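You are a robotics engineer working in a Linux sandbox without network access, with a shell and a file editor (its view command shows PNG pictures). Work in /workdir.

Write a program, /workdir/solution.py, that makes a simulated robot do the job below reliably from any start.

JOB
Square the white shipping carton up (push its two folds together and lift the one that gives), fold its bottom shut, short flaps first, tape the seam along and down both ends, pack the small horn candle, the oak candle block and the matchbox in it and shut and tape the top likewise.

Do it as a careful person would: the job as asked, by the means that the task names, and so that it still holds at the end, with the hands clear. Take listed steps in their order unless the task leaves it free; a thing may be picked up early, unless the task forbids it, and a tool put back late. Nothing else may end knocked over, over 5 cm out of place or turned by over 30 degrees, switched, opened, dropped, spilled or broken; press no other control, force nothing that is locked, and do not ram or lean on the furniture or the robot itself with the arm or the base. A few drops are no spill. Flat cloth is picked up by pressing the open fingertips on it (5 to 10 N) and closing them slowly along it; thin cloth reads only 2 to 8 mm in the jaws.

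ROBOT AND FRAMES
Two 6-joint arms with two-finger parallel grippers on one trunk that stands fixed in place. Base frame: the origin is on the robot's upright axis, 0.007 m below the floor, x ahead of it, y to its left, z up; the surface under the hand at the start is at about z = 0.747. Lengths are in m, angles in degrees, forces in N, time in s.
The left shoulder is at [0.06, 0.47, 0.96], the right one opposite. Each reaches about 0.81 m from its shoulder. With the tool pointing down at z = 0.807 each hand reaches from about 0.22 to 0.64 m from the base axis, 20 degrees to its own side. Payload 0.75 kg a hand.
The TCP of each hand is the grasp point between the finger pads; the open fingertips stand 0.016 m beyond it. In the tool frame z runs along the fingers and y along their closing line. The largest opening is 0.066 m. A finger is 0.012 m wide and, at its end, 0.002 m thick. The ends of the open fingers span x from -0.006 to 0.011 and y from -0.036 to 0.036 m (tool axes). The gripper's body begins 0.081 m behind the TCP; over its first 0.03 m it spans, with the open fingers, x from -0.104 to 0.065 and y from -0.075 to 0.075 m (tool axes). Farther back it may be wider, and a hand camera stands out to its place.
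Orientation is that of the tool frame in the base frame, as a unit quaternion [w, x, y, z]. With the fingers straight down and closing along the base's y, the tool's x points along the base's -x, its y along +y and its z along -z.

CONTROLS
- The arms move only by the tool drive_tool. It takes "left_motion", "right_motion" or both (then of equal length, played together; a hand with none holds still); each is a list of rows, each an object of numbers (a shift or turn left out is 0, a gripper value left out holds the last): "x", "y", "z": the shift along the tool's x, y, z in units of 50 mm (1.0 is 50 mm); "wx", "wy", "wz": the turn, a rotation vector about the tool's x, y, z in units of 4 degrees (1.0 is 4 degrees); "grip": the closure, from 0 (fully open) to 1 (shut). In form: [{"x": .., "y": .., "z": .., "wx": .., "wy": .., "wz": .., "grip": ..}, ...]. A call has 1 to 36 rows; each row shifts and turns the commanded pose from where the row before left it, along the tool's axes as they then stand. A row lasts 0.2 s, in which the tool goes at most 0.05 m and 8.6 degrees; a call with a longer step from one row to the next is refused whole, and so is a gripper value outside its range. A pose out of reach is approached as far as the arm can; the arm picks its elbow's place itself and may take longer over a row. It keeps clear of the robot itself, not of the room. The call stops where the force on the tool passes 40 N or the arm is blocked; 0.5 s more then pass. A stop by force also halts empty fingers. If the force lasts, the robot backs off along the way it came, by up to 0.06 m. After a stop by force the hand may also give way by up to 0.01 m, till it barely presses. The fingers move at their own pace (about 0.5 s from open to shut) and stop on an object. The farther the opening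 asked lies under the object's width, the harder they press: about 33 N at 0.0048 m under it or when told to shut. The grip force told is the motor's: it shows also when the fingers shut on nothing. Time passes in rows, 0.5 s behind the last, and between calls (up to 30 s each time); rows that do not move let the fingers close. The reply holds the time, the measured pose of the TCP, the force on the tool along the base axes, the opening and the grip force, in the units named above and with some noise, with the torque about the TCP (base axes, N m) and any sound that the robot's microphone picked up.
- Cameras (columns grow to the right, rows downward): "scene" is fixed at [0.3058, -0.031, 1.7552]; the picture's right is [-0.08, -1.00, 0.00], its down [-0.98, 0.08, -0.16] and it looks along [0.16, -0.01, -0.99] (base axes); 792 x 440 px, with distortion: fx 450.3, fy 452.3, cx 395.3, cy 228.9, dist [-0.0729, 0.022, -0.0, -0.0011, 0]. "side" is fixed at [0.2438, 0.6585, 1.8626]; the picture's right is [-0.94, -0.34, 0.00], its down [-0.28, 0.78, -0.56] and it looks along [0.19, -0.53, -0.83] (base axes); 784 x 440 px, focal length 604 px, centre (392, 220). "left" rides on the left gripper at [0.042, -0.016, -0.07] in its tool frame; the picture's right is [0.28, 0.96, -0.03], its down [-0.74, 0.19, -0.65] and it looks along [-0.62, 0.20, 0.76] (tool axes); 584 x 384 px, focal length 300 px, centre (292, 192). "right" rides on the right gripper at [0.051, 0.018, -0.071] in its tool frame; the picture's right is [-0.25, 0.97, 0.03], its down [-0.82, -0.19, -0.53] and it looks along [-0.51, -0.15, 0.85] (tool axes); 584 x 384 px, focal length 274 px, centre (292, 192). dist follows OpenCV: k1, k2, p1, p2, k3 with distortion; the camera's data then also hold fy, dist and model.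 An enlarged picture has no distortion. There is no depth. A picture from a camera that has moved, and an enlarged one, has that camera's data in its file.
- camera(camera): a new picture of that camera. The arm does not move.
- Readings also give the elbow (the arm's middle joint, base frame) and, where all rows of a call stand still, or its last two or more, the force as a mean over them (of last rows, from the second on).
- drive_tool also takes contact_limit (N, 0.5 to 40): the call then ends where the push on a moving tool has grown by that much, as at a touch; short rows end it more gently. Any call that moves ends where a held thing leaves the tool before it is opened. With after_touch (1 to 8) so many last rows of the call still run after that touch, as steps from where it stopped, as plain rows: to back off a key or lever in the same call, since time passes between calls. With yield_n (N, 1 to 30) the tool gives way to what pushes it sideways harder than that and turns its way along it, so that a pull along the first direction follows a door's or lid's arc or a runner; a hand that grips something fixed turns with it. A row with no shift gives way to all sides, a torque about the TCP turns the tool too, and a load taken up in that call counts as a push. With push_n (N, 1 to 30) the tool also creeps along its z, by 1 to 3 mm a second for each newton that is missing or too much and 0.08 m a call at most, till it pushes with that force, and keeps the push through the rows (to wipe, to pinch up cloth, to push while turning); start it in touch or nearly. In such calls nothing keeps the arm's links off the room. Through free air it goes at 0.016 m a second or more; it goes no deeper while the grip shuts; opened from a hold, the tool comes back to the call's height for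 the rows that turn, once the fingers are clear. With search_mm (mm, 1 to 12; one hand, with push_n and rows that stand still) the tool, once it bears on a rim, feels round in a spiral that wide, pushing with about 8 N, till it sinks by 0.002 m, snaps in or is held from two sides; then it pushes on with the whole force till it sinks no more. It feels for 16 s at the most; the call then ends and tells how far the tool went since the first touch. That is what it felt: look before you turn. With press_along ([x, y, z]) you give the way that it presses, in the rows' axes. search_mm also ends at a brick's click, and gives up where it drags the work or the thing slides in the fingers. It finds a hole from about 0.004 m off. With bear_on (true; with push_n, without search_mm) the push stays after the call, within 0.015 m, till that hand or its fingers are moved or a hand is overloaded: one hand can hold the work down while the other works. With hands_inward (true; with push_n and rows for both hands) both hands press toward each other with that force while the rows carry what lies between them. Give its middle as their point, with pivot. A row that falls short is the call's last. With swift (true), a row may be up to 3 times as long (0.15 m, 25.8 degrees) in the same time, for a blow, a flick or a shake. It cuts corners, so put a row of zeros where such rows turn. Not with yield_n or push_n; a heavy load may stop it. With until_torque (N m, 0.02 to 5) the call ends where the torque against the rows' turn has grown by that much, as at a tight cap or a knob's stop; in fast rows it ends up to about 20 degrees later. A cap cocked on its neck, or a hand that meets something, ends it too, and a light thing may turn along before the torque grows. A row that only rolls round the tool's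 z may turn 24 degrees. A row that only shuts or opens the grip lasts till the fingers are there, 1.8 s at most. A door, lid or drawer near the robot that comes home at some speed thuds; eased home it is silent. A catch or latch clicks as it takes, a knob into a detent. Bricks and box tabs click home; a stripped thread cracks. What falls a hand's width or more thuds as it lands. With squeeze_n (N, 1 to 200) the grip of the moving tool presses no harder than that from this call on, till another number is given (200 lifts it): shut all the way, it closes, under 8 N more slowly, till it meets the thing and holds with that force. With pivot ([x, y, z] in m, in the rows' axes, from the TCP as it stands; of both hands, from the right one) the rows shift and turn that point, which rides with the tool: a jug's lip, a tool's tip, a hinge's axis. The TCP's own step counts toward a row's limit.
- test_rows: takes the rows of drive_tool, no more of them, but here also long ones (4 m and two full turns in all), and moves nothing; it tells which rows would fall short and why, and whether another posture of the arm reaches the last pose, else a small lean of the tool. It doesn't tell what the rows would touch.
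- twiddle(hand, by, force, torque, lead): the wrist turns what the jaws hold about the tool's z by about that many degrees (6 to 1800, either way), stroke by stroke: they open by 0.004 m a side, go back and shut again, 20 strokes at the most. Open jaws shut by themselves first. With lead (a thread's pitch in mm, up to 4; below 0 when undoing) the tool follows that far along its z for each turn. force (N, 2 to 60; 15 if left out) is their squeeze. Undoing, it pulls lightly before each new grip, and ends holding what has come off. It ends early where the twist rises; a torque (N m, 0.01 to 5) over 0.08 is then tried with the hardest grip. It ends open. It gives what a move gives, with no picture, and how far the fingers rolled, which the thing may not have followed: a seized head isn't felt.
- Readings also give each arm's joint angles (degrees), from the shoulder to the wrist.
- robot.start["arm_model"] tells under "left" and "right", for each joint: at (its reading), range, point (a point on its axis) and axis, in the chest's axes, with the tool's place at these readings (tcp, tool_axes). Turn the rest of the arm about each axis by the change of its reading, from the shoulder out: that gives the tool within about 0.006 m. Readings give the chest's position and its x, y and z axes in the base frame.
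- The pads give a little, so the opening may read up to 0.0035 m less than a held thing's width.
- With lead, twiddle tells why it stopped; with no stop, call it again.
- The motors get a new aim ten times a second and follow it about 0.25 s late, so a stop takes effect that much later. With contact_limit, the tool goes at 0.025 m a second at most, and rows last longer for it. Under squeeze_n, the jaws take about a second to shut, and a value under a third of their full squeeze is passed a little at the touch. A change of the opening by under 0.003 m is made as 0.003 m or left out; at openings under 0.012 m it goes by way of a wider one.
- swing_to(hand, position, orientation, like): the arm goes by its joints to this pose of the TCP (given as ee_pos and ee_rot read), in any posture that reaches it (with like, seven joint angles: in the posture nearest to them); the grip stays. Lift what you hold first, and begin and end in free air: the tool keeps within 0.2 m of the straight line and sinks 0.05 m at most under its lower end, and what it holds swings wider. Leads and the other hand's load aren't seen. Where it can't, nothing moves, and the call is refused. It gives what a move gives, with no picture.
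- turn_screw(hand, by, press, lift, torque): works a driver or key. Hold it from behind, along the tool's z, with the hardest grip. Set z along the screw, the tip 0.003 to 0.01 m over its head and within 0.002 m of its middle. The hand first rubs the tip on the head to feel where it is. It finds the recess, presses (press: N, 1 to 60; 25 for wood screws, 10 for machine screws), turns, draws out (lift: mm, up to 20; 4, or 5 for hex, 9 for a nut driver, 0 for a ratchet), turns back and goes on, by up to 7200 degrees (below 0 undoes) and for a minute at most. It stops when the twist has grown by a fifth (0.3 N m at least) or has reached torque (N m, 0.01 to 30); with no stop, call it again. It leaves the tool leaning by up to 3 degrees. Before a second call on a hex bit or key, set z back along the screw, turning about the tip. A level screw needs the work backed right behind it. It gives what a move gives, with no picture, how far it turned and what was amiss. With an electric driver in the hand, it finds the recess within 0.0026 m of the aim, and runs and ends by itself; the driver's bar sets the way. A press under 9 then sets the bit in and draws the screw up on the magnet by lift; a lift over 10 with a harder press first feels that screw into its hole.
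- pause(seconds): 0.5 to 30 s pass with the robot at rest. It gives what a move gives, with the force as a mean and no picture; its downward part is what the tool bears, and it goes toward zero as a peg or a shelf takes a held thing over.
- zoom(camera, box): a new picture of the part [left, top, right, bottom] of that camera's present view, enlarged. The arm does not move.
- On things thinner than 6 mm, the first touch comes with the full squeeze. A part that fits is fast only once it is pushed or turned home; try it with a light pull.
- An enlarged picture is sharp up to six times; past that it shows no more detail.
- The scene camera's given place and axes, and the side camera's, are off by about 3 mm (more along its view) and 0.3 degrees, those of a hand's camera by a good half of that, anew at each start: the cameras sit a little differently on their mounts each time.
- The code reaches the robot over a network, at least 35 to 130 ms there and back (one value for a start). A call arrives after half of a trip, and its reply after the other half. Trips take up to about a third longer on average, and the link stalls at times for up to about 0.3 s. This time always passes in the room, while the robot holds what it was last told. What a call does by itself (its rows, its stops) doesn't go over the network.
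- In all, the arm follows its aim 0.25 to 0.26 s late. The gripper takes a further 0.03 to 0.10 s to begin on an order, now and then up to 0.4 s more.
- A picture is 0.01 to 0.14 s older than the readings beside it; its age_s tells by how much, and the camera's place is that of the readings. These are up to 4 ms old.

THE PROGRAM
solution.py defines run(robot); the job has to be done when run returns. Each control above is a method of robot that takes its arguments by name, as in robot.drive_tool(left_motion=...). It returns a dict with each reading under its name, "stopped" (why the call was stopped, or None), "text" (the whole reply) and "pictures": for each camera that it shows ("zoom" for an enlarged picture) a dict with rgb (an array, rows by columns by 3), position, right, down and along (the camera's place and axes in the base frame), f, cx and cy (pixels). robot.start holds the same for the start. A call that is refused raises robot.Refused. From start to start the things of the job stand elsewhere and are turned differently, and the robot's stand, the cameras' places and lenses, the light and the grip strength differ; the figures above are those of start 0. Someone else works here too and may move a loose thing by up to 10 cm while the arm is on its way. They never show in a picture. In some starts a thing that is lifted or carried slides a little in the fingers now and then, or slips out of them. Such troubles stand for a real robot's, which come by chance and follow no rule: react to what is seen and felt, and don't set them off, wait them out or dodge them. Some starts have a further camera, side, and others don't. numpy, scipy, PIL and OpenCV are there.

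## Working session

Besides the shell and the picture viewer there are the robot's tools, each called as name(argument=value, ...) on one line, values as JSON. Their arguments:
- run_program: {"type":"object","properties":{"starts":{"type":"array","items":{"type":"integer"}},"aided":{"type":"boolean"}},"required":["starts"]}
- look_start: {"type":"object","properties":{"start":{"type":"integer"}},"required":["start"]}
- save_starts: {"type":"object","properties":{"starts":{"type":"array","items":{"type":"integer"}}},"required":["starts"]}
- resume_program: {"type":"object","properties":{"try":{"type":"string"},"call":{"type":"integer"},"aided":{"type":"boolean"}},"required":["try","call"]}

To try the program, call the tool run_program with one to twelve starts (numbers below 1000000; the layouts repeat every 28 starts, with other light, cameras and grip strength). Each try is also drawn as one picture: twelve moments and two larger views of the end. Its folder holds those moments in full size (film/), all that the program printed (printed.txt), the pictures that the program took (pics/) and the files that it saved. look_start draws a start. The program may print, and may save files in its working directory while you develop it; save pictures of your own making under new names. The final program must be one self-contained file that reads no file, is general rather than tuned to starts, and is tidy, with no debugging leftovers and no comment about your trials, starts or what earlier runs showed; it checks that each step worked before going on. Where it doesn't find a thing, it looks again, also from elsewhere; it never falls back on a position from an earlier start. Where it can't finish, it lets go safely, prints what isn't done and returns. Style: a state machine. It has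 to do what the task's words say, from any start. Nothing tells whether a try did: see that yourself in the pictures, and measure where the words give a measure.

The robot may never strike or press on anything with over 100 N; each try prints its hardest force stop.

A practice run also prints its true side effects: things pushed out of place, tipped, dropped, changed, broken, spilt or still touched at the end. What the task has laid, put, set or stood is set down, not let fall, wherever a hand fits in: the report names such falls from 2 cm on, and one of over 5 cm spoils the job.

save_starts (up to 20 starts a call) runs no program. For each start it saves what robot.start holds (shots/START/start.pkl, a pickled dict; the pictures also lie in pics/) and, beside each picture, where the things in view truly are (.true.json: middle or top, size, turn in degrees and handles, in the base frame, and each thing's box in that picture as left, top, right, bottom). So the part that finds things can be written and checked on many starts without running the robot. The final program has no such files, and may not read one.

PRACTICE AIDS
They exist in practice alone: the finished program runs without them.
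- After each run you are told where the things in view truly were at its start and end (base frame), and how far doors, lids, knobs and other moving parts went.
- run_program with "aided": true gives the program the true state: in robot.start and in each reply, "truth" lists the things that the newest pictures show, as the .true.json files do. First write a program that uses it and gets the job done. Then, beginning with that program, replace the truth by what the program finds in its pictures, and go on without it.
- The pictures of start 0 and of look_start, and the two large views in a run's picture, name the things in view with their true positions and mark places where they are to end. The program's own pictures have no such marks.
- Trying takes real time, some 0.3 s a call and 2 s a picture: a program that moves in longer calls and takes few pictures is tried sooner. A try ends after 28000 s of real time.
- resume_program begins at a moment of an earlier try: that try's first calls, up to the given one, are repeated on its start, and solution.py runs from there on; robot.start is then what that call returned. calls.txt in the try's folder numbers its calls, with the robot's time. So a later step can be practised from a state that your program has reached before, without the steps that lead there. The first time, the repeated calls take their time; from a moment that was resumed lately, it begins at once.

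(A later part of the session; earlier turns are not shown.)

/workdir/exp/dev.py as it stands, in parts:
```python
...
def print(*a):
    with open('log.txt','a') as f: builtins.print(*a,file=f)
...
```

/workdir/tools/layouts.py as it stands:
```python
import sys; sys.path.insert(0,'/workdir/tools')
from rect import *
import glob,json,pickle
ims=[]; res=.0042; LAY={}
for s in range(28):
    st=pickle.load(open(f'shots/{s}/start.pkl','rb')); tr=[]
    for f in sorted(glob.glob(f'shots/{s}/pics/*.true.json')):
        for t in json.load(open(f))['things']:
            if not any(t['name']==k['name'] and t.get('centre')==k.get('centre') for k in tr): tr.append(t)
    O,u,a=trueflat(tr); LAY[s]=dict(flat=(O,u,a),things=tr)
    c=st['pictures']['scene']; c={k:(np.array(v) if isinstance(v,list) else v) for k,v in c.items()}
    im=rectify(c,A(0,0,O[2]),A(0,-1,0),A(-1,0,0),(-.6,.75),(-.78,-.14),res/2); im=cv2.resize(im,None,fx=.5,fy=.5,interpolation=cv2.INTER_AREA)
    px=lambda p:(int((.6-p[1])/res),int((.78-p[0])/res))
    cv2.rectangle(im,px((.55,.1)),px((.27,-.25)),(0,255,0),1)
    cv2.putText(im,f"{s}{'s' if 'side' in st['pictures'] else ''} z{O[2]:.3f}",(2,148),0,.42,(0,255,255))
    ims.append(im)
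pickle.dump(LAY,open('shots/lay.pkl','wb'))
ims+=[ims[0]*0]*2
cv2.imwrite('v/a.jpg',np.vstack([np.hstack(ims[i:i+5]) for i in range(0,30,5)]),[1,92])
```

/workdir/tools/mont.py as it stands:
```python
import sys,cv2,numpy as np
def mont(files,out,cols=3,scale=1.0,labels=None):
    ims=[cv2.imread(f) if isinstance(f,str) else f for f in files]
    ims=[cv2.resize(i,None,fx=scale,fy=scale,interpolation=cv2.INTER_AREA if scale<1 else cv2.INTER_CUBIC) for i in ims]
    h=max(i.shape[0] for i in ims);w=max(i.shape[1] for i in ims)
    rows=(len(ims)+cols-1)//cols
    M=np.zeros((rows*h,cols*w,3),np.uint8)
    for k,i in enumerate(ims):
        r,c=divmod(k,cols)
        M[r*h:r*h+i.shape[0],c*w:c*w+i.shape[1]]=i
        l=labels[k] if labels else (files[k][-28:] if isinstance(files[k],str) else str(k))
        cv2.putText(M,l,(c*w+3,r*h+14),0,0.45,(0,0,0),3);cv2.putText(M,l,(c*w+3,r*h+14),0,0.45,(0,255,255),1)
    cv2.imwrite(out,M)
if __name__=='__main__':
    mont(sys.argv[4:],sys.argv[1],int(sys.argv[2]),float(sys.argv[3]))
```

```bash
cd /workdir && for f in g9 g10 g11; do echo "#### $f"; cat exp/$f.py; done; nproc; free -g
```

```text
#### g9
def main(robot):
    b=Dev(robot,resume='038'); L,Rr=b.arms
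    c,u,th=tube(b); a=cross(Z,u); z0=c[2]-.127; base=c*vec(1,1,0)+Z*z0; T=vec(.003,0,.016)
    def hand(bear,pitch,roll): return frame(heading(bear)*cos(pitch)-Z*sin(pitch),x=-Z)@turn(Z,roll)
    fc=vec(*b.things['c']['centre']); side=fc-c; side*=np.sign(side@a); side[2]=0
    P=base+side-u*.085+Z*.022; R0=hand(bearing(u),30,0)
    RL=frame(-Z*cos(40)-a*sin(40),x=-Z); top=base+Z*.181-u*.02+a*.035; TL=vec(.011,0,.016)
    b.move({Rr:Rr.shifted(-X*.03+Z*.08)}); b.to({Rr:[placed(P-u*.09+Z*.12-a*.15,R0,at=T),placed(P-u*.05+Z*.06,R0,at=T)],L:placed(top+Z*.06,RL,at=TL)},.03); b.show('to')
    b.move({L:[placed(top,RL,.06,at=TL),placed(top,RL,.06,at=TL,force=-Z*14)],Rr:placed(P-u*.04+Z*.01,R0,.024,at=T)},speed=.06); b.pic('right'); b.show('pre')
    b.move({Rr:[placed(P-u*.028,R0,at=T),placed(P,R0,at=T,force=u*4)]},speed=.03); b.pic('right'); b.pic('scene'); b.show('in')
    b.jaws(Rr,0); b.move({Rr:Rr.shifted(),L:L.shifted()}); b.move({L:[L.shifted(Z*.04),Way(vec(.36,.24,1.0),RL)]}); b.pic('scene'); b.show('pinched')
    mid=R0.T@(base+Z*.09-P)+T
    E=vec(.44,-.05,z0); B=10; u2=heading(B); a2=cross(Z,u2)
    b.move({Rr:Rr.shifted(Z*.05)},speed=.06); b.pic('scene'); b.show('lift')
    for t in (.25,.5,.75,1):
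        W=[placed((base*(1-s)+E*s)+Z*.17,hand(B*s,30-30*s,-180*s),at=mid) for s in(t-.125,t)]
        b.move({Rr:W},spin=25); b.pic('scene'); b.show(f'roll{t}')
    foot=E-a2*.077+u2*.114
    for k in (30,20,10,0):
        b.move({Rr:placed(foot+turn(a2,k)@(-u2*.199+Z*.159),hand(B,0,180),at=T)},speed=.05); b.pic('scene'); b.show(f'down{k}')
    b.zoom('scene',E+Z*.1,.3); b.mem['E']=E; b.save()
#### g10
def main(robot):
    b=Dev(robot,resume='040'); L,Rr=b.arms; T=vec(.003,0,.016)
    c,u,th=tube(b); a=cross(Z,u); z0=.747; base=c*vec(1,1,0)+Z*z0
    P=base+a*.076-u*.065+Z*.155; R=leaning(u,0)
    b.to({L:[placed(P+Z*.07+Y*.1,R,at=T),placed(P+Z*.05,R,at=T)]},.024); b.move({L:placed(P,R,at=T)},speed=.06); b.jaws(L,0); b.pic('scene'); b.show('pinch')
    W={h:h.way for h in b.arms}
    def flare(f,o,half): return {h:[swung(W[h],base-o*h.sign*half+Z*.105,cross(Z,-o*h.sign),k) for k in f] for h in b.arms}
    b.move(flare([15,30,45],a,.075)); b.pic('scene'); b.show('flared'); b.wait(3); b.move(flare([35,22],a,.075))
    b.move({h:h.shifted(opening=.02) for h in b.arms},rest=2); b.move({Rr:[Rr.shifted(-u*.035+Z*.01),Rr.shifted(-u*.03+Z*.12)],L:[L.shifted(Z*.04+a*.02),L.shifted(Z*.08+a*.12)]}); c,u,th=tube(b); b.show('one')
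    base=c*vec(1,1,0)+Z*z0; a=cross(Z,u); Q=turn(u,22); R=Q@leaning(-u,0); P=base-a*.076+Z*.105+Q@Z*.05
    b.to({Rr:placed(P+Q@Z*.07,R,at=T)},.03); b.move({Rr:placed(P,R,at=T)},speed=.06); b.jaws(Rr,0); b.show('pinch')
    A=vec(.385,-.05,z0); w=Rr.way; d=-90-bearing(u)
    b.move({Rr:[swung(w,base,Z,d*t,(A-base)*t+Z*.004*(t<1)) for t in np.linspace(0,1,9)]}); b.jaws(Rr,.025); b.move({Rr:[Rr.shifted(-Rr.way.R[:,2]*.05),Rr.shifted(-Rr.way.R[:,2]*.05+vec(0,-.15,.02))]})
    c,u,th=tube(b); b.show('turned')
    if b.clock<0: c,u=A,-Y
    u=-u*np.sign(u[1])
    base=c*vec(1,1,0)+Z*z0; a=cross(Z,u); R=leaning(a,0)
    W={h:placed(base+u*h.sign*(.1 if h is Rr else .112)+Z*.15,R,at=T) for h in b.arms}
    b.to({h:W[h]._replace(p=W[h].p+Z*.06) for h in b.arms},.055); b.move(W,speed=.06); b.move({h:W[h]._replace(opening=0) for h in b.arms},rest=2); b.pic('scene'); b.show('pinch2')
    b.move(flare([15,30,45],-u,.11)); b.pic('scene'); b.show('flared'); b.wait(3); b.move(flare([35,22],-u,.11))
    b.move({h:h.shifted(opening=.025) for h in b.arms},rest=2); b.move({h:h.shifted(-h.way.R[:,2]*.06) for h in b.arms}); b.move({Rr:Rr.shifted(vec(-.05,-.1,0)),L:L.shifted(vec(-.05,.2,0))})
    for name,(pu,pa,roll) in (('matchbox',(.052,.038,20)),('oak candle block',(-.005,.036,20)),('small horn candle',(.015,-.04,-20))):
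        c,u,th=tube(b); b.show('free')
        if b.clock<0: c,u=A,-Y
        u=-u*np.sign(u[1])
        base=c*vec(1,1,0)+Z*z0; a=cross(Z,u)
        t=b.things[name]; G=vec(*t['centre']); out=bearing(G-L.shoulder)
        if 'horn' in name: G=G-heading(t['yaw'])*.015-heading(t['yaw']+90)*.019; d=heading(t['yaw']-90-20); h=.008; op=.06
        elif 'oak' in name: d=heading(out+wrap(t['yaw']-out,90)); G=G+d*.01; h=.012; op=.066
        else: d=heading(out+wrap(t['yaw']-out,180)); G=G-d*.008; h=.006; op=.066
        G[2]=z0+h; R=leaning(d,25)
        b.to({L:placed(G+Z*.1,R,at=T)},op); b.pic('left'); b.move({L:placed(G,R,at=T)},speed=.06); b.jaws(L,0,squeeze_n=12); b.show('grip'); wd=L.width
        b.move({L:L.shifted(Z*.08)},speed=.06); b.pic('left'); b.show('lifted'); print(b.things[name]['centre'],b.things[name]['tilt'],L.torque)
        Q=turn(u,roll); R=Q@leaning(u,25); P=base+u*pu+a*pa+Z*(.008+h+.009); up=Q@Z
        b.to({L:[placed(vec(.4,.16,z0+.22),R,at=T),placed(P+Z*.19-u*(pu+.03),R,at=T)]}); b.show('over')
        b.move({L:placed(P+Z*.08-u*(pu+.03)*.35,R,at=T)},speed=.08); b.pic('scene'); b.show('half')
        b.move({L:placed(P,R,at=T)},speed=.05); b.pic('left'); b.pic('scene'); b.show('down')
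        b.jaws(L,min(.066,wd+.012),squeeze_n=200); b.move({L:[L.shifted(up*.04-u*.01),L.shifted(Z*.19-u*(pu+.03))]},speed=.08); b.move({L:L.shifted(Y*.22)}); b.zoom('scene',base,.25); b.show('out')
        t=b.things[name]; r=vec(*t['centre'])-base; print(name,r@u,r@a,r[2],t['tilt'])
#### g11
def main(robot):
    b=Dev(robot,resume='041'); L,Rr=b.arms; T=vec(.004,0,.016); TL=vec(.011,0,.016)
    b.take=lambda r,f=b.take: f(r)
    def see(tag,C):
        C=truecarton(b,C)
        if b.clock<0: b.show(tag)
        else: print(tag,b.clock,cs(C),*[((h.point(h.way.at)-h.way.p-h.way.R@h.way.at)*1e3).round() for h in b.arms])
        return C
    def items(C): print('    ',*[(C.R.T@(vec(*b.things[n]['centre'])-C.centre)*1e3).round() for n in('matchbox','oak candle block','small horn candle')])
    C=see('start',Carton(vec(.385,-.04,.802-float(os.environ.get('LOW',0))),frame(-Z,x=heading(-103)),88,[[88]*4,[-21]*4]))
    def ways(f,r=.035,up=0,F=0):
        W={}
        for h in b.arms:
            p=C.flap(C.facing(-Y*h.sign,SHORT)); a=p.crease*np.sign(p.crease[0]); t=np.interp(f,[-20,60,90],[50,22,8])
            W[h]=placed(p.point(r,f)+p.normal(f)*.004+Z*up,frame(-Z*cos(t)-p.out*sin(t)+a*sin(8)*(t<20),x=-a),0,at=T,force=-p.normal(f)*F)
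        return W
    def seq(fs,**k): return {h:[ways(f,**k)[h] for f in fs] for h in b.arms}
    b.to(ways(-38,.055,up=.01),0); C=see('pre',C)
    b.move(seq([-30,-20],r=.055),speed=.05); b.move(seq([-10,10,30],r=.055,F=4),speed=.05); C=see('30',C)
    b.move(seq([50,70],r=.045,F=5),speed=.05); b.move(seq([90,110,130,145],F=7),speed=.05); C=see('145',C); b.wait(20); C=see('held',C); items(C)
    b.move(seq([120,100,70]),speed=.05); b.move(ways(70,up=.09)); C=see('rel',C)
    p=C.flap(C.facing(-X,LONG)); R=frame(-p.along(),x=-p.crease*np.sign(p.crease[1]))@turn(Y,10); P=p.point(.05)
    b.to({L:Way(vec(.35,.25,1.05),L.way.R)}); b.to({Rr:placed(P+p.along()*.06,R,at=T)},.03); b.move({Rr:placed(P,R,at=T)},speed=.06); b.jaws(Rr,0)
    w=Rr.way; d=-6-bearing(C.R[:,0]); step=(vec(.415,-.11,0)-C.centre)*vec(1,1,0)
    b.move({Rr:[swung(w,C.centre,Z,d*t,step*t+Z*.004*(t<1)) for t in np.linspace(0,1,9)]}); b.jaws(Rr,.025); b.move({Rr:Rr.shifted(-Rr.way.R[:,2]*.05)})
    C=see('turned',C.moved(turn(Z,d),C.centre,step)); items(C)
    def ways(f,r=.06,up=0,out=0,F=0):
        W={}
        for h in b.arms:
            p=C.flap(C.facing(-Y*h.sign,LONG))
            W[h]=placed(p.point(r,f)+p.normal(f)*.002+Z*up+p.out*out,leaning(-p.out,np.interp(f,[-20,10],[70,55])),.06,at=TL,force=-p.normal(f)*F)
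        return W
    b.to(ways(-20,up=.07,out=.05),.06); b.move(ways(-20,out=.02)); b.move(ways(-20),speed=.04); C=see('touch',C)
    for f in(0,30,60,90): b.move(seq([f-15,f],F=5),speed=.05); C=see(f'f{f}',C)
    b.move(ways(90,F=10)); b.wait(15); b.move(seq([70,50,30]),speed=.05); b.move(ways(30,up=.05,out=.1)); C=see('rel',C)
    u=heading(bearing(C.R[:,0])); a=cross(Z,u); top=C.centre-C.R[:,2]*.0525; s=-u
    G,e1,e2=gunframe(b); P=G-e1*.042+e2*.017-Z*.005; R=frame(-Z,x=-e1)
    b.to({Rr:[placed(P+Z*.2,R,at=T),placed(P+Z*.1,R,at=T)]},.05); b.move({Rr:placed(P,R,at=T)},speed=.08); b.jaws(Rr,0); Rr.load=(4.5,vec(-.058,.012,.011)); Rr.held=gunballs()
    b.move({Rr:Rr.shifted(Z*.2)},speed=.06); b.pic('right'); print(roller(b))
    def w(x,z,th,fx=0,fz=0): return placed(top+(u*x+Z*z)/1e3,frame(a,x=Z*cos(th)-s*sin(th)),force=u*fx+Z*fz,at=ROL)
    def go(tag,*ws,speed=.04):
        b.move({Rr:list(ws)},speed=speed); b.pic('right'); r,t=roller(b); p,R=Rr.pose()
        if b.clock<0: return b.show(tag)
        print(tag,b.clock,'true',((r-top)@np.c_[u,a,Z]*1e3).round(),(t*1e3).round(),Rr.force.round(),'T %.2f'%((Rr.torque-cross(R@Rr.load[1],-Z*4.5))@a),b.things['c']['centre'])
    x=w(200,80,-60); go('hover',x._replace(p=x.p-a*.12),w(150,30,0),w(145,-65,5),speed=.12); ROL[:]=roller(b)[1]
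    RL=leaning(heading(-30),42); PL=top+s*.04
    b.to({L:placed(PL+Z*.07,RL,at=TL)},.066)
    b.move({L:[placed(PL+Z*.03,RL,at=TL),placed(PL+Z*.015,RL,at=TL,force=-Z*12),placed(PL,RL,at=TL,force=-Z*20)]},speed=.04); C=see('press',C); top=C.centre-C.R[:,2]*.0525
    go('wall',w(126,-65,5),w(126,-65,5,-6)); go('up',w(126,-8,5,-6))
    go('corner',w(128,-6,5),w(126,24,0),w(101,24,-8),w(101,12,-10),w(101,12,-10,0,-9))
    go('half',w(40,12,-8,0,-9))
    RL=leaning(-a,55); PL=top+a*.052
    b.move({L:L.shifted(Z*.04+s*.03)},speed=.05); b.to({L:[L.shifted(a*.12),placed(PL+Z*.05+a*.05,RL,at=TL),placed(PL+Z*.03,RL,at=TL)]}); b.move({L:[placed(PL,RL,at=TL),placed(PL,RL,at=TL,force=-Z*18)]},speed=.05)
    go('end',w(-101,12,-12,0,-9))
    go('corner',w(-101,19,-15),w(-122,16,-35),w(-132,-8,-50)); go('in',w(-126,-8,-50,7))
    go('down',w(-126,-55,-50,7)); go('back',w(-126,-38,-50,7))
    for k in range(1,6): go('off',w(-126-12*k,-38-3*k,-50+8*k))
    b.move({L:L.shifted(Z*.06+a*.08)}); b.move({Rr:[w(-160,60,-20),w(0,100,-20)]}); b.move({Rr:Rr.shifted(-a*.12)}); b.zoom('scene',top,.2); see('end',C)
2
               total        used        free      shared  buff/cache   available
Mem:               3           0           3           0           0           3
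Swap:              0           0           0
```

```bash
cd /workdir && python3 tools/layouts.py && cp v/a.jpg v/lay.jpg && cat runs/043_start72/log.txt | cut -c1-220; cat runs/041_start72/log.txt | cut -c1-220 | head -50
```

```text
start 745.5 [375.3 -32.4 803.1] yaw -103.1 z [ 0.037 -0.009 -0.999] th 87.4 [ 88  90  88  90 -23 -20 -20 -21] [-0. -2. -1.] [ 1.  1. -1.]
pre 748.6 [375.3 -32.3 803. ] yaw -103.2 z [ 0.037 -0.009 -0.999] th 87.4 [ 88  90  88  90 -23 -20 -20 -21] [2. 1. 1.] [ 2.  2. -3.]
30 751.6 [374.3 -32.6 803. ] yaw -103.5 z [ 0.033 -0.008 -0.999] th 87.4 [ 88  90  88  90 -23  30 -20  28] [ 1.  1. -1.] [ 4. -0. -2.]
145 755.1 [376. -33. 803.] yaw -103.6 z [ 0.001 -0.    -1.   ] th 87.4 [ 88  90  88  90 -23 134 -20 149] [ 1.  2. -3.] [5. 6. 3.]
held 775.9 [376.2 -33.  802.9] yaw -103.5 z [ 0.002 -0.    -1.   ] th 87.5 [ 88  90  88  90 -23 134 -20 149] [ 1.  2. -3.] [5. 6. 3.]
     [ 60. -43.  35.] [-239.  -37.   36.] [ 7. 16. 24.]
rel 779.2 [374.2 -33.  802.9] yaw -103.4 z [ 0.036 -0.009 -0.999] th 87.5 [ 88  90  88  90 -23  81 -20  90] [2. 0. 2.] [ 2.  1. -2.]
turned 794.6 [ 416.8 -114.8  802.9] yaw -6.0 z [ 0.005  0.035 -0.999] th 87.5 [ 88  90  88  90 -23  81 -21  90] [-1. -2.  2.] [ 3.  2. -2.]
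     [ 60. -42.  34.] [  19. -308.   47.] [ 4. 16. 29.]
touch 800.9 [ 416.8 -114.8  803. ] yaw -6.0 z [ 0.004  0.034 -0.999] th 87.5 [ 88  90  88  90 -17  81 -15  90] [ 5.  4. -2.] [ 2. -1. -4.]
f0 802.5 [ 417.1 -111.2  803. ] yaw -5.8 z [-0.003 -0.021 -1.   ] th 87.5 [88 90 88 90 16 81  1 90] [-2. -5.  1.] [ 2.  5. -0.]
f30 804.3 [435.1 -94.7 802.9] yaw -5.1 z [-0.004 -0.036 -0.999] th 87.5 [88 90 88 90 33 81  2 90] [16. 13.  3.] [ 11. -18.  -9.]
STOPPED 806.6 stopped in row 6 (left hand): the force on the tool passed its limit at 40 N (the readings are from after the stop); the commanded pose is now the measured one
[ABORT] t=808.2 L e=[0 0 1] r=0.3 F=[-8  9  3] w=60 R e=[ 1 -1  0] r=0.4 F=[-8 -5  2] w=60 | c=[0.47, -0.006, 0.801] -3 89 bbf=88 btf=-2 fbf=88 ftf=38 lbf=90 ltf=90 lw=87 rbf=90 rtf=83 
    return self.play({arm: s[1:] + s[-1:] * rest for arm, s in steps.items()}, **options)
           ~~~~~~~~~^^^^^^^^^^^^^^^^^^^^^^^^^^^^^^^^^^^^^^^^^^^^^^^^^^^^^^^^^^^^^^^^^^^^^
  File "solution.py", line 482, in play
    if not r and 'contact_limit' not in o: s.pic('scene'); s.show('ABORT'); raise Trouble('stopped')
                                                                            ^^^^^^^^^^^^^^^^^^^^^^^^
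<run_path>.Trouble: stopped

[pinch] t=615.0 L e=[ 0 -1  3] r=0.6 F=[-1  3  2] w=2 R e=[2 0 4] r=1.6 F=[2 0 8] w=2 | c=[0.423, 0.026, 0.804] 9 91 bbf=88 fbf=88 lbf=90 ltf=20 lw=87 rbf=90 
[flared] t=617.5 L e=[ 0 -3  7] r=1.0 F=[ 6 -7  1] w=2 R e=[ 3 -2  5] r=1.4 F=[1 0 9] w=2 | c=[0.423, 0.026, 0.806] 10 92 bbf=88 btf=-42 fbf=88 ftf=-45 lbf=90 ltf=11 lw=87 rbf=90 
[one] t=626.7 L e=[ 2 -1  0] r=0.4 F=[ 7 -7  0] w=20 R e=[-1  3 -2] r=0.2 F=[-1  0 -6] w=20 | c=[0.424, 0.026, 0.806] 10 92 bbf=88 btf=-20 fbf=88 ftf=-24 lbf=90 ltf=11 lw=87 rbf=90? 
[pinch] t=635.1 L e=[ 1  0 -1] r=0.4 F=[ 8 -8  1] w=20 R e=[ 0  0 -2] r=0.1 F=[-2 -3  2] w=2 | c=[0.423, 0.026, 0.805] 10 92 bbf=88 btf=-20 fbf=88 ftf=-23 lbf=90 ltf=11 lw=87 rbf=90 
[turned] t=644.9 L e=[ 1  0 -1] r=0.4 F=[ 7 -8  1] w=20 R e=[ 0  0 -3] r=0.4 F=[3 8 1] w=26 | c=[0.461, -0.044, 0.806] -90 92 bbf=88 btf=-21 fbf=88 ftf=-23 lbf=90 ltf=11 lw=87 rbf=90 
[pinch2] t=651.7 L e=[3 3 0] r=0.8 F=[ 3 -2  7] w=3 R e=[ 2 -2  1] r=0.5 F=[4 2 7] w=2 | c=[0.461, -0.037, 0.805] -90 92 bbf=88 btf=-21 fbf=88 ftf=-23 lbf=90 ltf=6 lw=87 rbf=90 rtf=2 
[flared] t=654.1 L e=[7 4 3] r=1.1 F=[2 2 6] w=2 R e=[ 0 -3 -4] r=1.1 F=[ 0 -2  4] w=3 | c=[0.463, -0.043, 0.806] -92 92 bbf=88 btf=-21 fbf=88 ftf=-23 lbf=90 ltf=-42 lw=87 rbf=90 rtf=-41 
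[free] t=664.0 L e=[ 3 -1  0] r=0.3 F=[ 8 -4  0] w=25 R e=[ 2  1 -1] r=0.2 F=[6 4 0] w=26 | c=[0.461, -0.042, 0.806] -92 92 bbf=88? btf=-21 fbf=88? ftf=-23 lbf=90? ltf=-22 lw=87 rbf=90 rtf=-20 
[grip] t=672.0 L e=[ 1  0 -2] r=0.3 F=[-6  2  5] w=50 R e=[ 1  1 -1] r=0.1 F=[7 3 0] w=26 | c=[0.461, -0.042, 0.806] -92 92 bbf=88? btf=-21 fbf=88? ftf=-23 lbf=90? ltf=-22 lw=87 rbf=90 rtf=-20 
[lifted] t=674.0 L e=[ 1  0 -1] r=0.3 F=[-1  0 -6] w=50 R e=[ 1  1 -1] r=0.1 F=[8 4 0] w=26 | c=[0.461, -0.042, 0.806] -92 92 bbf=88? btf=-21 fbf=88? ftf=-23 lbf=90? ltf=-22 lw=87 rbf=90 rtf=-20 
[0.601, 0.222, 0.839] 0 [-0.12 -0.12 -0.01]
[over] t=677.7 L e=[-3  0 -2] r=0.3 F=[-8 11 -4] w=50 R e=[ 1  1 -1] r=0.1 F=[ 7  4 -1] w=26 | c=[0.461, -0.042, 0.806] -92 92 bbf=88 btf=-21 fbf=88 ftf=-23 lbf=90 ltf=-22 lw=87 rbf=90 rtf=-20 
[half] t=679.9 L e=[-1  0 -3] r=0.2 F=[-9 14  1] w=50 R e=[ 1  1 -1] r=0.1 F=[6 5 0] w=26 | c=[0.461, -0.042, 0.806] -92 92 bbf=88 btf=-21 fbf=88 ftf=-23 lbf=90 ltf=-22 lw=87 rbf=90 rtf=-20 
[down] t=682.3 L e=[2 1 2] r=0.6 F=[-8 15  5] w=50 R e=[ 1  1 -1] r=0.1 F=[7 3 1] w=26 | c=[0.465, -0.042, 0.801] -92 88 bbf=88 btf=-21 fbf=88 ftf=-23 lbf=90 ltf=-22 lw=87 rbf=90 rtf=-20 
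[out] t=690.6 L e=[ 4 -2 -2] r=0.4 F=[ 8 -6  0] w=62 R e=[ 1  1 -1] r=0.1 F=[7 4 0] w=26 | c=[0.463, -0.042, 0.8] -92 88 bbf=88? btf=-21 fbf=88? ftf=-23 lbf=90 ltf=-21 lw=87 rbf=90 rtf=-20 
matchbox 0.05965410932182105 0.03960602531206863 0.020000000000000018 2
[free] t=690.6 L e=[ 4 -2 -2] r=0.4 F=[ 8 -6  0] w=62 R e=[ 1  1 -1] r=0.1 F=[7 4 0] w=26 | c=[0.463, -0.042, 0.8] -92 88 bbf=88? btf=-21 fbf=88? ftf=-23 lbf=90 ltf=-21 lw=87 rbf=90 rtf=-20 
[grip] t=698.6 L e=[ 1 -1 -1] r=0.1 F=[0 1 4] w=58 R e=[ 1  1 -1] r=0.1 F=[8 4 1] w=26 | c=[0.463, -0.042, 0.8] -92 88 bbf=88? btf=-21 fbf=88 ftf=-23 lbf=90 ltf=-21 lw=87 rbf=90? rtf=-20 
[lifted] t=700.6 L e=[ 2 -2 -2] r=0.5 F=[-1  1 -7] w=58 R e=[ 1  1 -1] r=0.1 F=[7 4 0] w=26 | c=[0.463, -0.042, 0.8] -92 88 bbf=88? btf=-21 fbf=88 ftf=-23 lbf=90 ltf=-21 lw=87 rbf=90? rtf=-20 
[0.468, 0.189, 0.845] 0 [-0.09 -0.1   0.06]
[over] t=705.6 L e=[-1  0 -3] r=0.2 F=[-9 12 -3] w=58 R e=[ 1  1 -1] r=0.1 F=[7 4 0] w=26 | c=[0.463, -0.042, 0.8] -92 88 bbf=88 btf=-21 fbf=88 ftf=-23 lbf=90 ltf=-21 lw=87 rbf=90 rtf=-20 
[half] t=707.6 L e=[ 1  0 -1] r=0.4 F=[ 2 -2  4] w=58 R e=[ 1  1 -1] r=0.1 F=[8 4 1] w=26 | c=[0.463, -0.042, 0.8] -92 88 bbf=88 btf=-21 fbf=88 ftf=-23 lbf=90 ltf=-21 lw=87 rbf=90 rtf=-20 
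[down] t=709.9 L e=[ 2  1 -1] r=0.3 F=[-7 11  4] w=58 R e=[ 1  1 -1] r=0.1 F=[ 6  5 -1] w=26 | c=[0.463, -0.042, 0.8] -92 88 bbf=88 btf=-21 fbf=88 ftf=-23 lbf=90 ltf=-21 lw=87 rbf=90 rtf=-20 
[out] t=716.7 L e=[ 1 -1  0] r=0.3 F=[ 8 -6 -1] w=66 R e=[ 1  1 -1] r=0.1 F=[8 4 0] w=26 | c=[0.463, -0.042, 0.8] -92 88 bbf=88? btf=-21 fbf=88? ftf=-23 lbf=90 ltf=-21 lw=87 rbf=90 rtf=-20 
oak candle block -0.016247244286576465 0.035454577322149905 0.027000000000000024 5
[free] t=716.7 L e=[ 1 -1  0] r=0.3 F=[ 8 -6 -1] w=66 R e=[ 1  1 -1] r=0.1 F=[8 4 0] w=26 | c=[0.463, -0.042, 0.8] -92 88 bbf=88? btf=-21 fbf=88? ftf=-23 lbf=90 ltf=-21 lw=87 rbf=90 rtf=-20 
[grip] t=725.5 L e=[ 0  0 -2] r=0.3 F=[ 1 -2 -1] w=36 R e=[ 1  1 -1] r=0.1 F=[5 4 0] w=26 | c=[0.463, -0.042, 0.8] -92 88 bbf=88 btf=-21 fbf=88 ftf=-23? lbf=90 ltf=-21 lw=87 rbf=90? rtf=-20 
[lifted] t=727.5 L e=[ 0  0 -5] r=0.6 F=[-1  2 -8] w=36 R e=[ 1  1 -1] r=0.1 F=[ 7  4 -1] w=26 | c=[0.463, -0.042, 0.8] -92 88 bbf=88 btf=-21 fbf=88 ftf=-23? lbf=90 ltf=-21 lw=87 rbf=90? rtf=-20 
[0.35, 0.209, 0.838] 86 [-0.06 -0.02  0.03]
[over] t=732.6 L e=[-1 -1 -3] r=0.6 F=[-10  12  -2] w=36 R e=[ 1  1 -1] r=0.1 F=[6 4 0] w=26 | c=[0.463, -0.042, 0.8] -92 88 bbf=88 btf=-21 fbf=88 ftf=-23 lbf=90 ltf=-21 lw=87 rbf=90 rtf=-20 
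[half] t=734.8 L e=[ 0  0 -3] r=0.3 F=[-10  14   0] w=36 R e=[ 1  1 -1] r=0.1 F=[7 4 0] w=26 | c=[0.463, -0.042, 0.8] -92 88 bbf=88 btf=-21 fbf=88 ftf=-23 lbf=90 ltf=-21 lw=87 rbf=90 rtf=-20 
[down] t=737.3 L e=[ 3 -1  4] r=0.5 F=[-10  16   8] w=36 R e=[ 1  1 -1] r=0.1 F=[ 7  4 -1] w=26 | c=[0.461, -0.042, 0.802] -92 89 bbf=88 btf=-21 fbf=88 ftf=-23 lbf=90 ltf=-21 lw=87 rbf=90 rtf=-20 
[out] t=744.6 L e=[ 3 -3 -3] r=0.3 F=[ 9 -6 -1] w=48 R e=[ 1  1 -1] r=0.1 F=[7 4 0] w=26 | c=[0.464, -0.042, 0.8] -92 88 bbf=88? btf=-21 fbf=88? ftf=-23 lbf=90 ltf=-21 lw=88 rbf=90 rtf=-20 
small horn candle -0.004310066660719991 -0.03417123535051304 0.031000000000000028 74
```

View /workdir/v/lay.jpg

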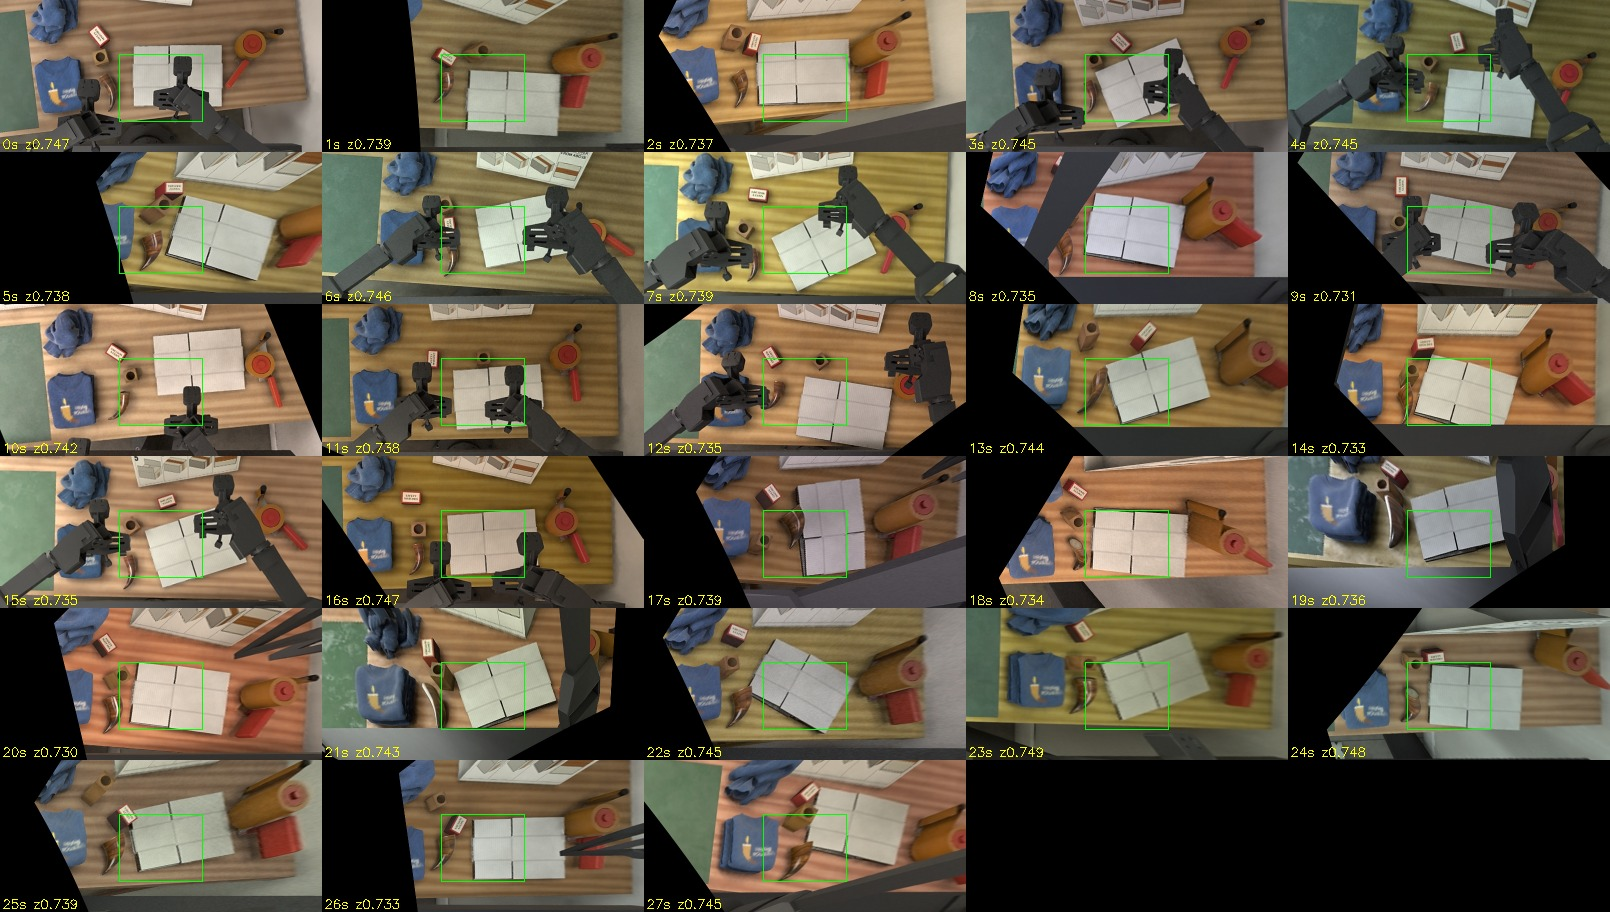

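View /workdir/start0/pics/000_side.png

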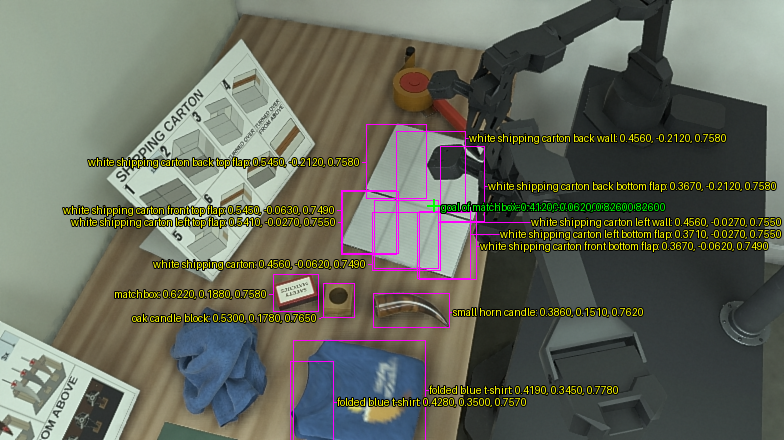

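```bash
cd /workdir && python3 -c "
import pickle,numpy as np
L=pickle.load(open('shots/lay.pkl','rb'))
for t in L[0]['things']:
    if 'carton ' not in t['name']: print(t)
import collections
print(collections.Counter(t['name'] for s in L for t in L[s]['things'] if 'carton ' not in t['name']))
for s in L:
    O,u,a=L[s]['flat']; c=O+.185*u
    o=f'{s:2d} z{O[2]:.3f} flat {c[0]:.2f} {c[1]:.2f} {np.degrees(np.arctan2(u[1],u[0])):4.0f}'
    for n in ('horn','oak','match','gun','t-shirt'):
        t=[t for t in L[s]['things'] if n in t['name'] and 'crump' not in t['name']]
        o+=f' |{n[:3]} '+(f\"{t[0]['centre'][0]:.2f} {t[0]['centre'][1]:5.2f} {t[0]['yaw']:4.0f}\" if t else '-')
    print(o)
"; python3 tools/mont.py v/a.jpg 4 0.5 shots/{1,3,5,7,9,12,14,17,19,21,24,27}/pics/000_side.png
```

```text
{'name': 'white shipping carton', 'centre': [0.456, -0.062, 0.749], 'size': [0.22, 0.101, 0.004], 'yaw': -90.0, 'tilt': 0, 'foot_top_z': [0.747, 0.751], 'box': [193, 96, 198, 159]}
{'name': 'small horn candle', 'centre': [0.386, 0.151, 0.762], 'size': [0.092, 0.045, 0.135], 'yaw': 123.0, 'tilt': 86, 'foot_top_z': [0.728, 0.796], 'box': [249, 39, 291, 160]}
{'name': 'oak candle block', 'centre': [0.53, 0.178, 0.765], 'size': [0.055, 0.055, 0.036], 'yaw': -73.0, 'tilt': 0, 'foot_top_z': [0.747, 0.784], 'box': [253, 168, 290, 210]}
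{'name': 'matchbox', 'centre': [0.622, 0.188, 0.758], 'size': [0.08, 0.051, 0.021], 'yaw': 39.0, 'tilt': 0, 'foot_top_z': [0.747, 0.768], 'box': [244, 207, 289, 246]}
{'name': 'folded blue t-shirt', 'centre': [0.419, 0.345, 0.778], 'size': [0.189, 0.229, 0.021], 'yaw': -82.0, 'tilt': 0, 'foot_top_z': [0.768, 0.789], 'box': [325, 78, 477, 207]}
{'name': 'folded blue t-shirt', 'centre': [0.428, 0.35, 0.757], 'size': [0.189, 0.229, 0.021], 'yaw': -85.0, 'tilt': 0, 'foot_top_z': [0.745, 0.77], 'box': [324, 76, 422, 189]}
Counter({'folded blue t-shirt': 50, 'small horn candle': 28, 'oak candle block': 28, 'matchbox': 28, 'white shipping carton': 27, 'red tape gun': 17, 'blue t-shirt': 1})
 0 z0.747 flat 0.46 -0.14  -90 |hor 0.39  0.15  123 |oak 0.53  0.18  -73 |mat 0.62  0.19   39 |gun - |t-s 0.42  0.34  -82
 1 z0.739 flat 0.35 -0.19  -93 |hor 0.41  0.10  102 |oak 0.56 -0.03  -55 |mat 0.54  0.09 -122 |gun 0.48 -0.42  -16 |t-s 0.43  0.34  -90
 2 z0.737 flat 0.46 -0.05  -88 |hor 0.39  0.22  119 |oak 0.59  0.25   78 |mat 0.58  0.17  165 |gun - |t-s 0.44  0.41  -83
 3 z0.745 flat 0.43 -0.16  -67 |hor 0.37  0.08  115 |oak 0.52  0.05  -68 |mat 0.60 -0.05   46 |gun 0.56 -0.51  -22 |t-s 0.41  0.27  -85
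 4 z0.745 flat 0.35 -0.25  -96 |hor 0.37  0.02   79 |oak 0.52  0.00   52 |mat 0.60 -0.11 -165 |gun 0.42 -0.56  -23 |t-s 0.43  0.20  -92
 5 z0.738 flat 0.41 -0.29 -108 |hor 0.35  0.01  110 |oak 0.51 -0.01   51 |mat 0.59 -0.08   90 |gun 0.42 -0.58  -36 |t-s 0.42  0.19  -95
 6 z0.746 flat 0.45 -0.24  -80 |hor 0.33  0.07  105 |oak 0.55  0.08  -68 |mat 0.47  0.06    7 |gun 0.41 -0.55   55 |t-s 0.42  0.25  -93
 7 z0.739 flat 0.39 -0.16  -64 |hor 0.31  0.14  108 |oak 0.45  0.17   56 |mat 0.60  0.11   83 |gun 0.42 -0.44  -21 |t-s 0.39  0.34  -91
 8 z0.735 flat 0.44 -0.09 -100 |hor 0.33  0.20  118 |oak 0.48  0.19  -82 |mat 0.69  0.21   58 |gun - |t-s 0.40  0.40  -88
 9 z0.731 flat 0.44 -0.15 -102 |hor 0.35  0.10   84 |oak 0.48  0.13 -123 |mat 0.63  0.12  179 |gun 0.43 -0.45  -27 |t-s 0.44  0.32  -93
10 z0.742 flat 0.54 -0.23  -86 |hor 0.35  0.10   83 |oak 0.48  0.05  -77 |mat 0.57  0.11   56 |gun 0.50 -0.50   17 |t-s 0.38  0.29  -83
11 z0.738 flat 0.39 -0.14  -86 |hor 0.34  0.17  117 |oak 0.55 -0.08  -87 |mat 0.55  0.13   -3 |gun 0.52 -0.42    7 |t-s 0.40  0.36  -88
12 z0.735 flat 0.33 -0.23  -99 |hor 0.40  0.06   84 |oak 0.54 -0.14  125 |mat 0.56  0.07 -149 |gun 0.41 -0.52   44 |t-s 0.38  0.26  -90
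13 z0.744 flat 0.44 -0.18  -73 |hor 0.38  0.09   85 |oak 0.61  0.10   13 |mat 0.62 -0.12  137 |gun 0.47 -0.54   59 |t-s 0.44  0.28  -94
14 z0.733 flat 0.39 -0.14 -106 |hor 0.33  0.12  116 |oak 0.45  0.10  -85 |mat 0.57  0.04  -84 |gun - |t-s 0.39  0.31  -89
15 z0.735 flat 0.40 -0.22  -72 |hor 0.29  0.06  108 |oak 0.48  0.05   35 |mat 0.58 -0.10  109 |gun 0.49 -0.54   44 |t-s 0.38  0.25  -90
16 z0.747 flat 0.42 -0.12  -86 |hor 0.35  0.20  101 |oak 0.47  0.19   91 |mat 0.60  0.22  -92 |gun - |t-s 0.41  0.39  -87
17 z0.739 flat 0.47 -0.17    7 |hor 0.46  0.00  132 |oak 0.39  0.14  -20 |mat 0.59  0.10   36 |gun 0.47 -0.41   -7 |t-s 0.45  0.29  -92
18 z0.734 flat 0.43 -0.11  -93 |hor 0.38  0.15  123 |oak 0.54  0.17   32 |mat 0.65  0.16   55 |gun 0.47 -0.40   52 |t-s 0.43  0.35  -86
19 z0.736 flat 0.49 -0.14  -78 |hor 0.45  0.12   92 |oak 0.57  0.13  -87 |mat 0.66  0.12   54 |gun - |t-s 0.51  0.31  -95
20 z0.730 flat 0.40 -0.14  -98 |hor 0.33  0.15  111 |oak 0.47  0.13 -149 |mat 0.61  0.17 -145 |gun 0.37 -0.43  -37 |t-s 0.40  0.34  -94
21 z0.743 flat 0.44 -0.17  -71 |hor 0.34  0.10  115 |oak 0.47  0.07   -8 |mat 0.58  0.13 -175 |gun - |t-s 0.39  0.29  -90
22 z0.745 flat 0.45 -0.04 -120 |hor 0.35  0.23  104 |oak 0.51  0.28 -171 |mat 0.65  0.23   69 |gun - |t-s 0.41  0.41  -88
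23 z0.749 flat 0.50 -0.16  -69 |hor 0.42  0.16  107 |oak 0.55  0.16  -91 |mat 0.68  0.15   35 |gun - |t-s -
24 z0.748 flat 0.41 -0.17  -93 |hor 0.38  0.11  106 |oak 0.57  0.10  -91 |mat 0.58  0.01  -83 |gun 0.57 -0.51   46 |t-s 0.42  0.29  -86
25 z0.739 flat 0.47 -0.13  -80 |hor 0.37  0.17  113 |oak 0.63  0.22   49 |mat 0.52  0.12   35 |gun - |t-s 0.42  0.39  -86
26 z0.733 flat 0.40 -0.22  -89 |hor 0.38  0.11  100 |oak 0.59  0.14   23 |mat 0.50  0.05  152 |gun - |t-s 0.38  0.29  -87
27 z0.745 flat 0.49 -0.28 -104 |hor 0.34 -0.01   93 |oak 0.51 -0.02   62 |mat 0.62 -0.06  133 |gun 0.37 -0.60   32 |t-s -
```

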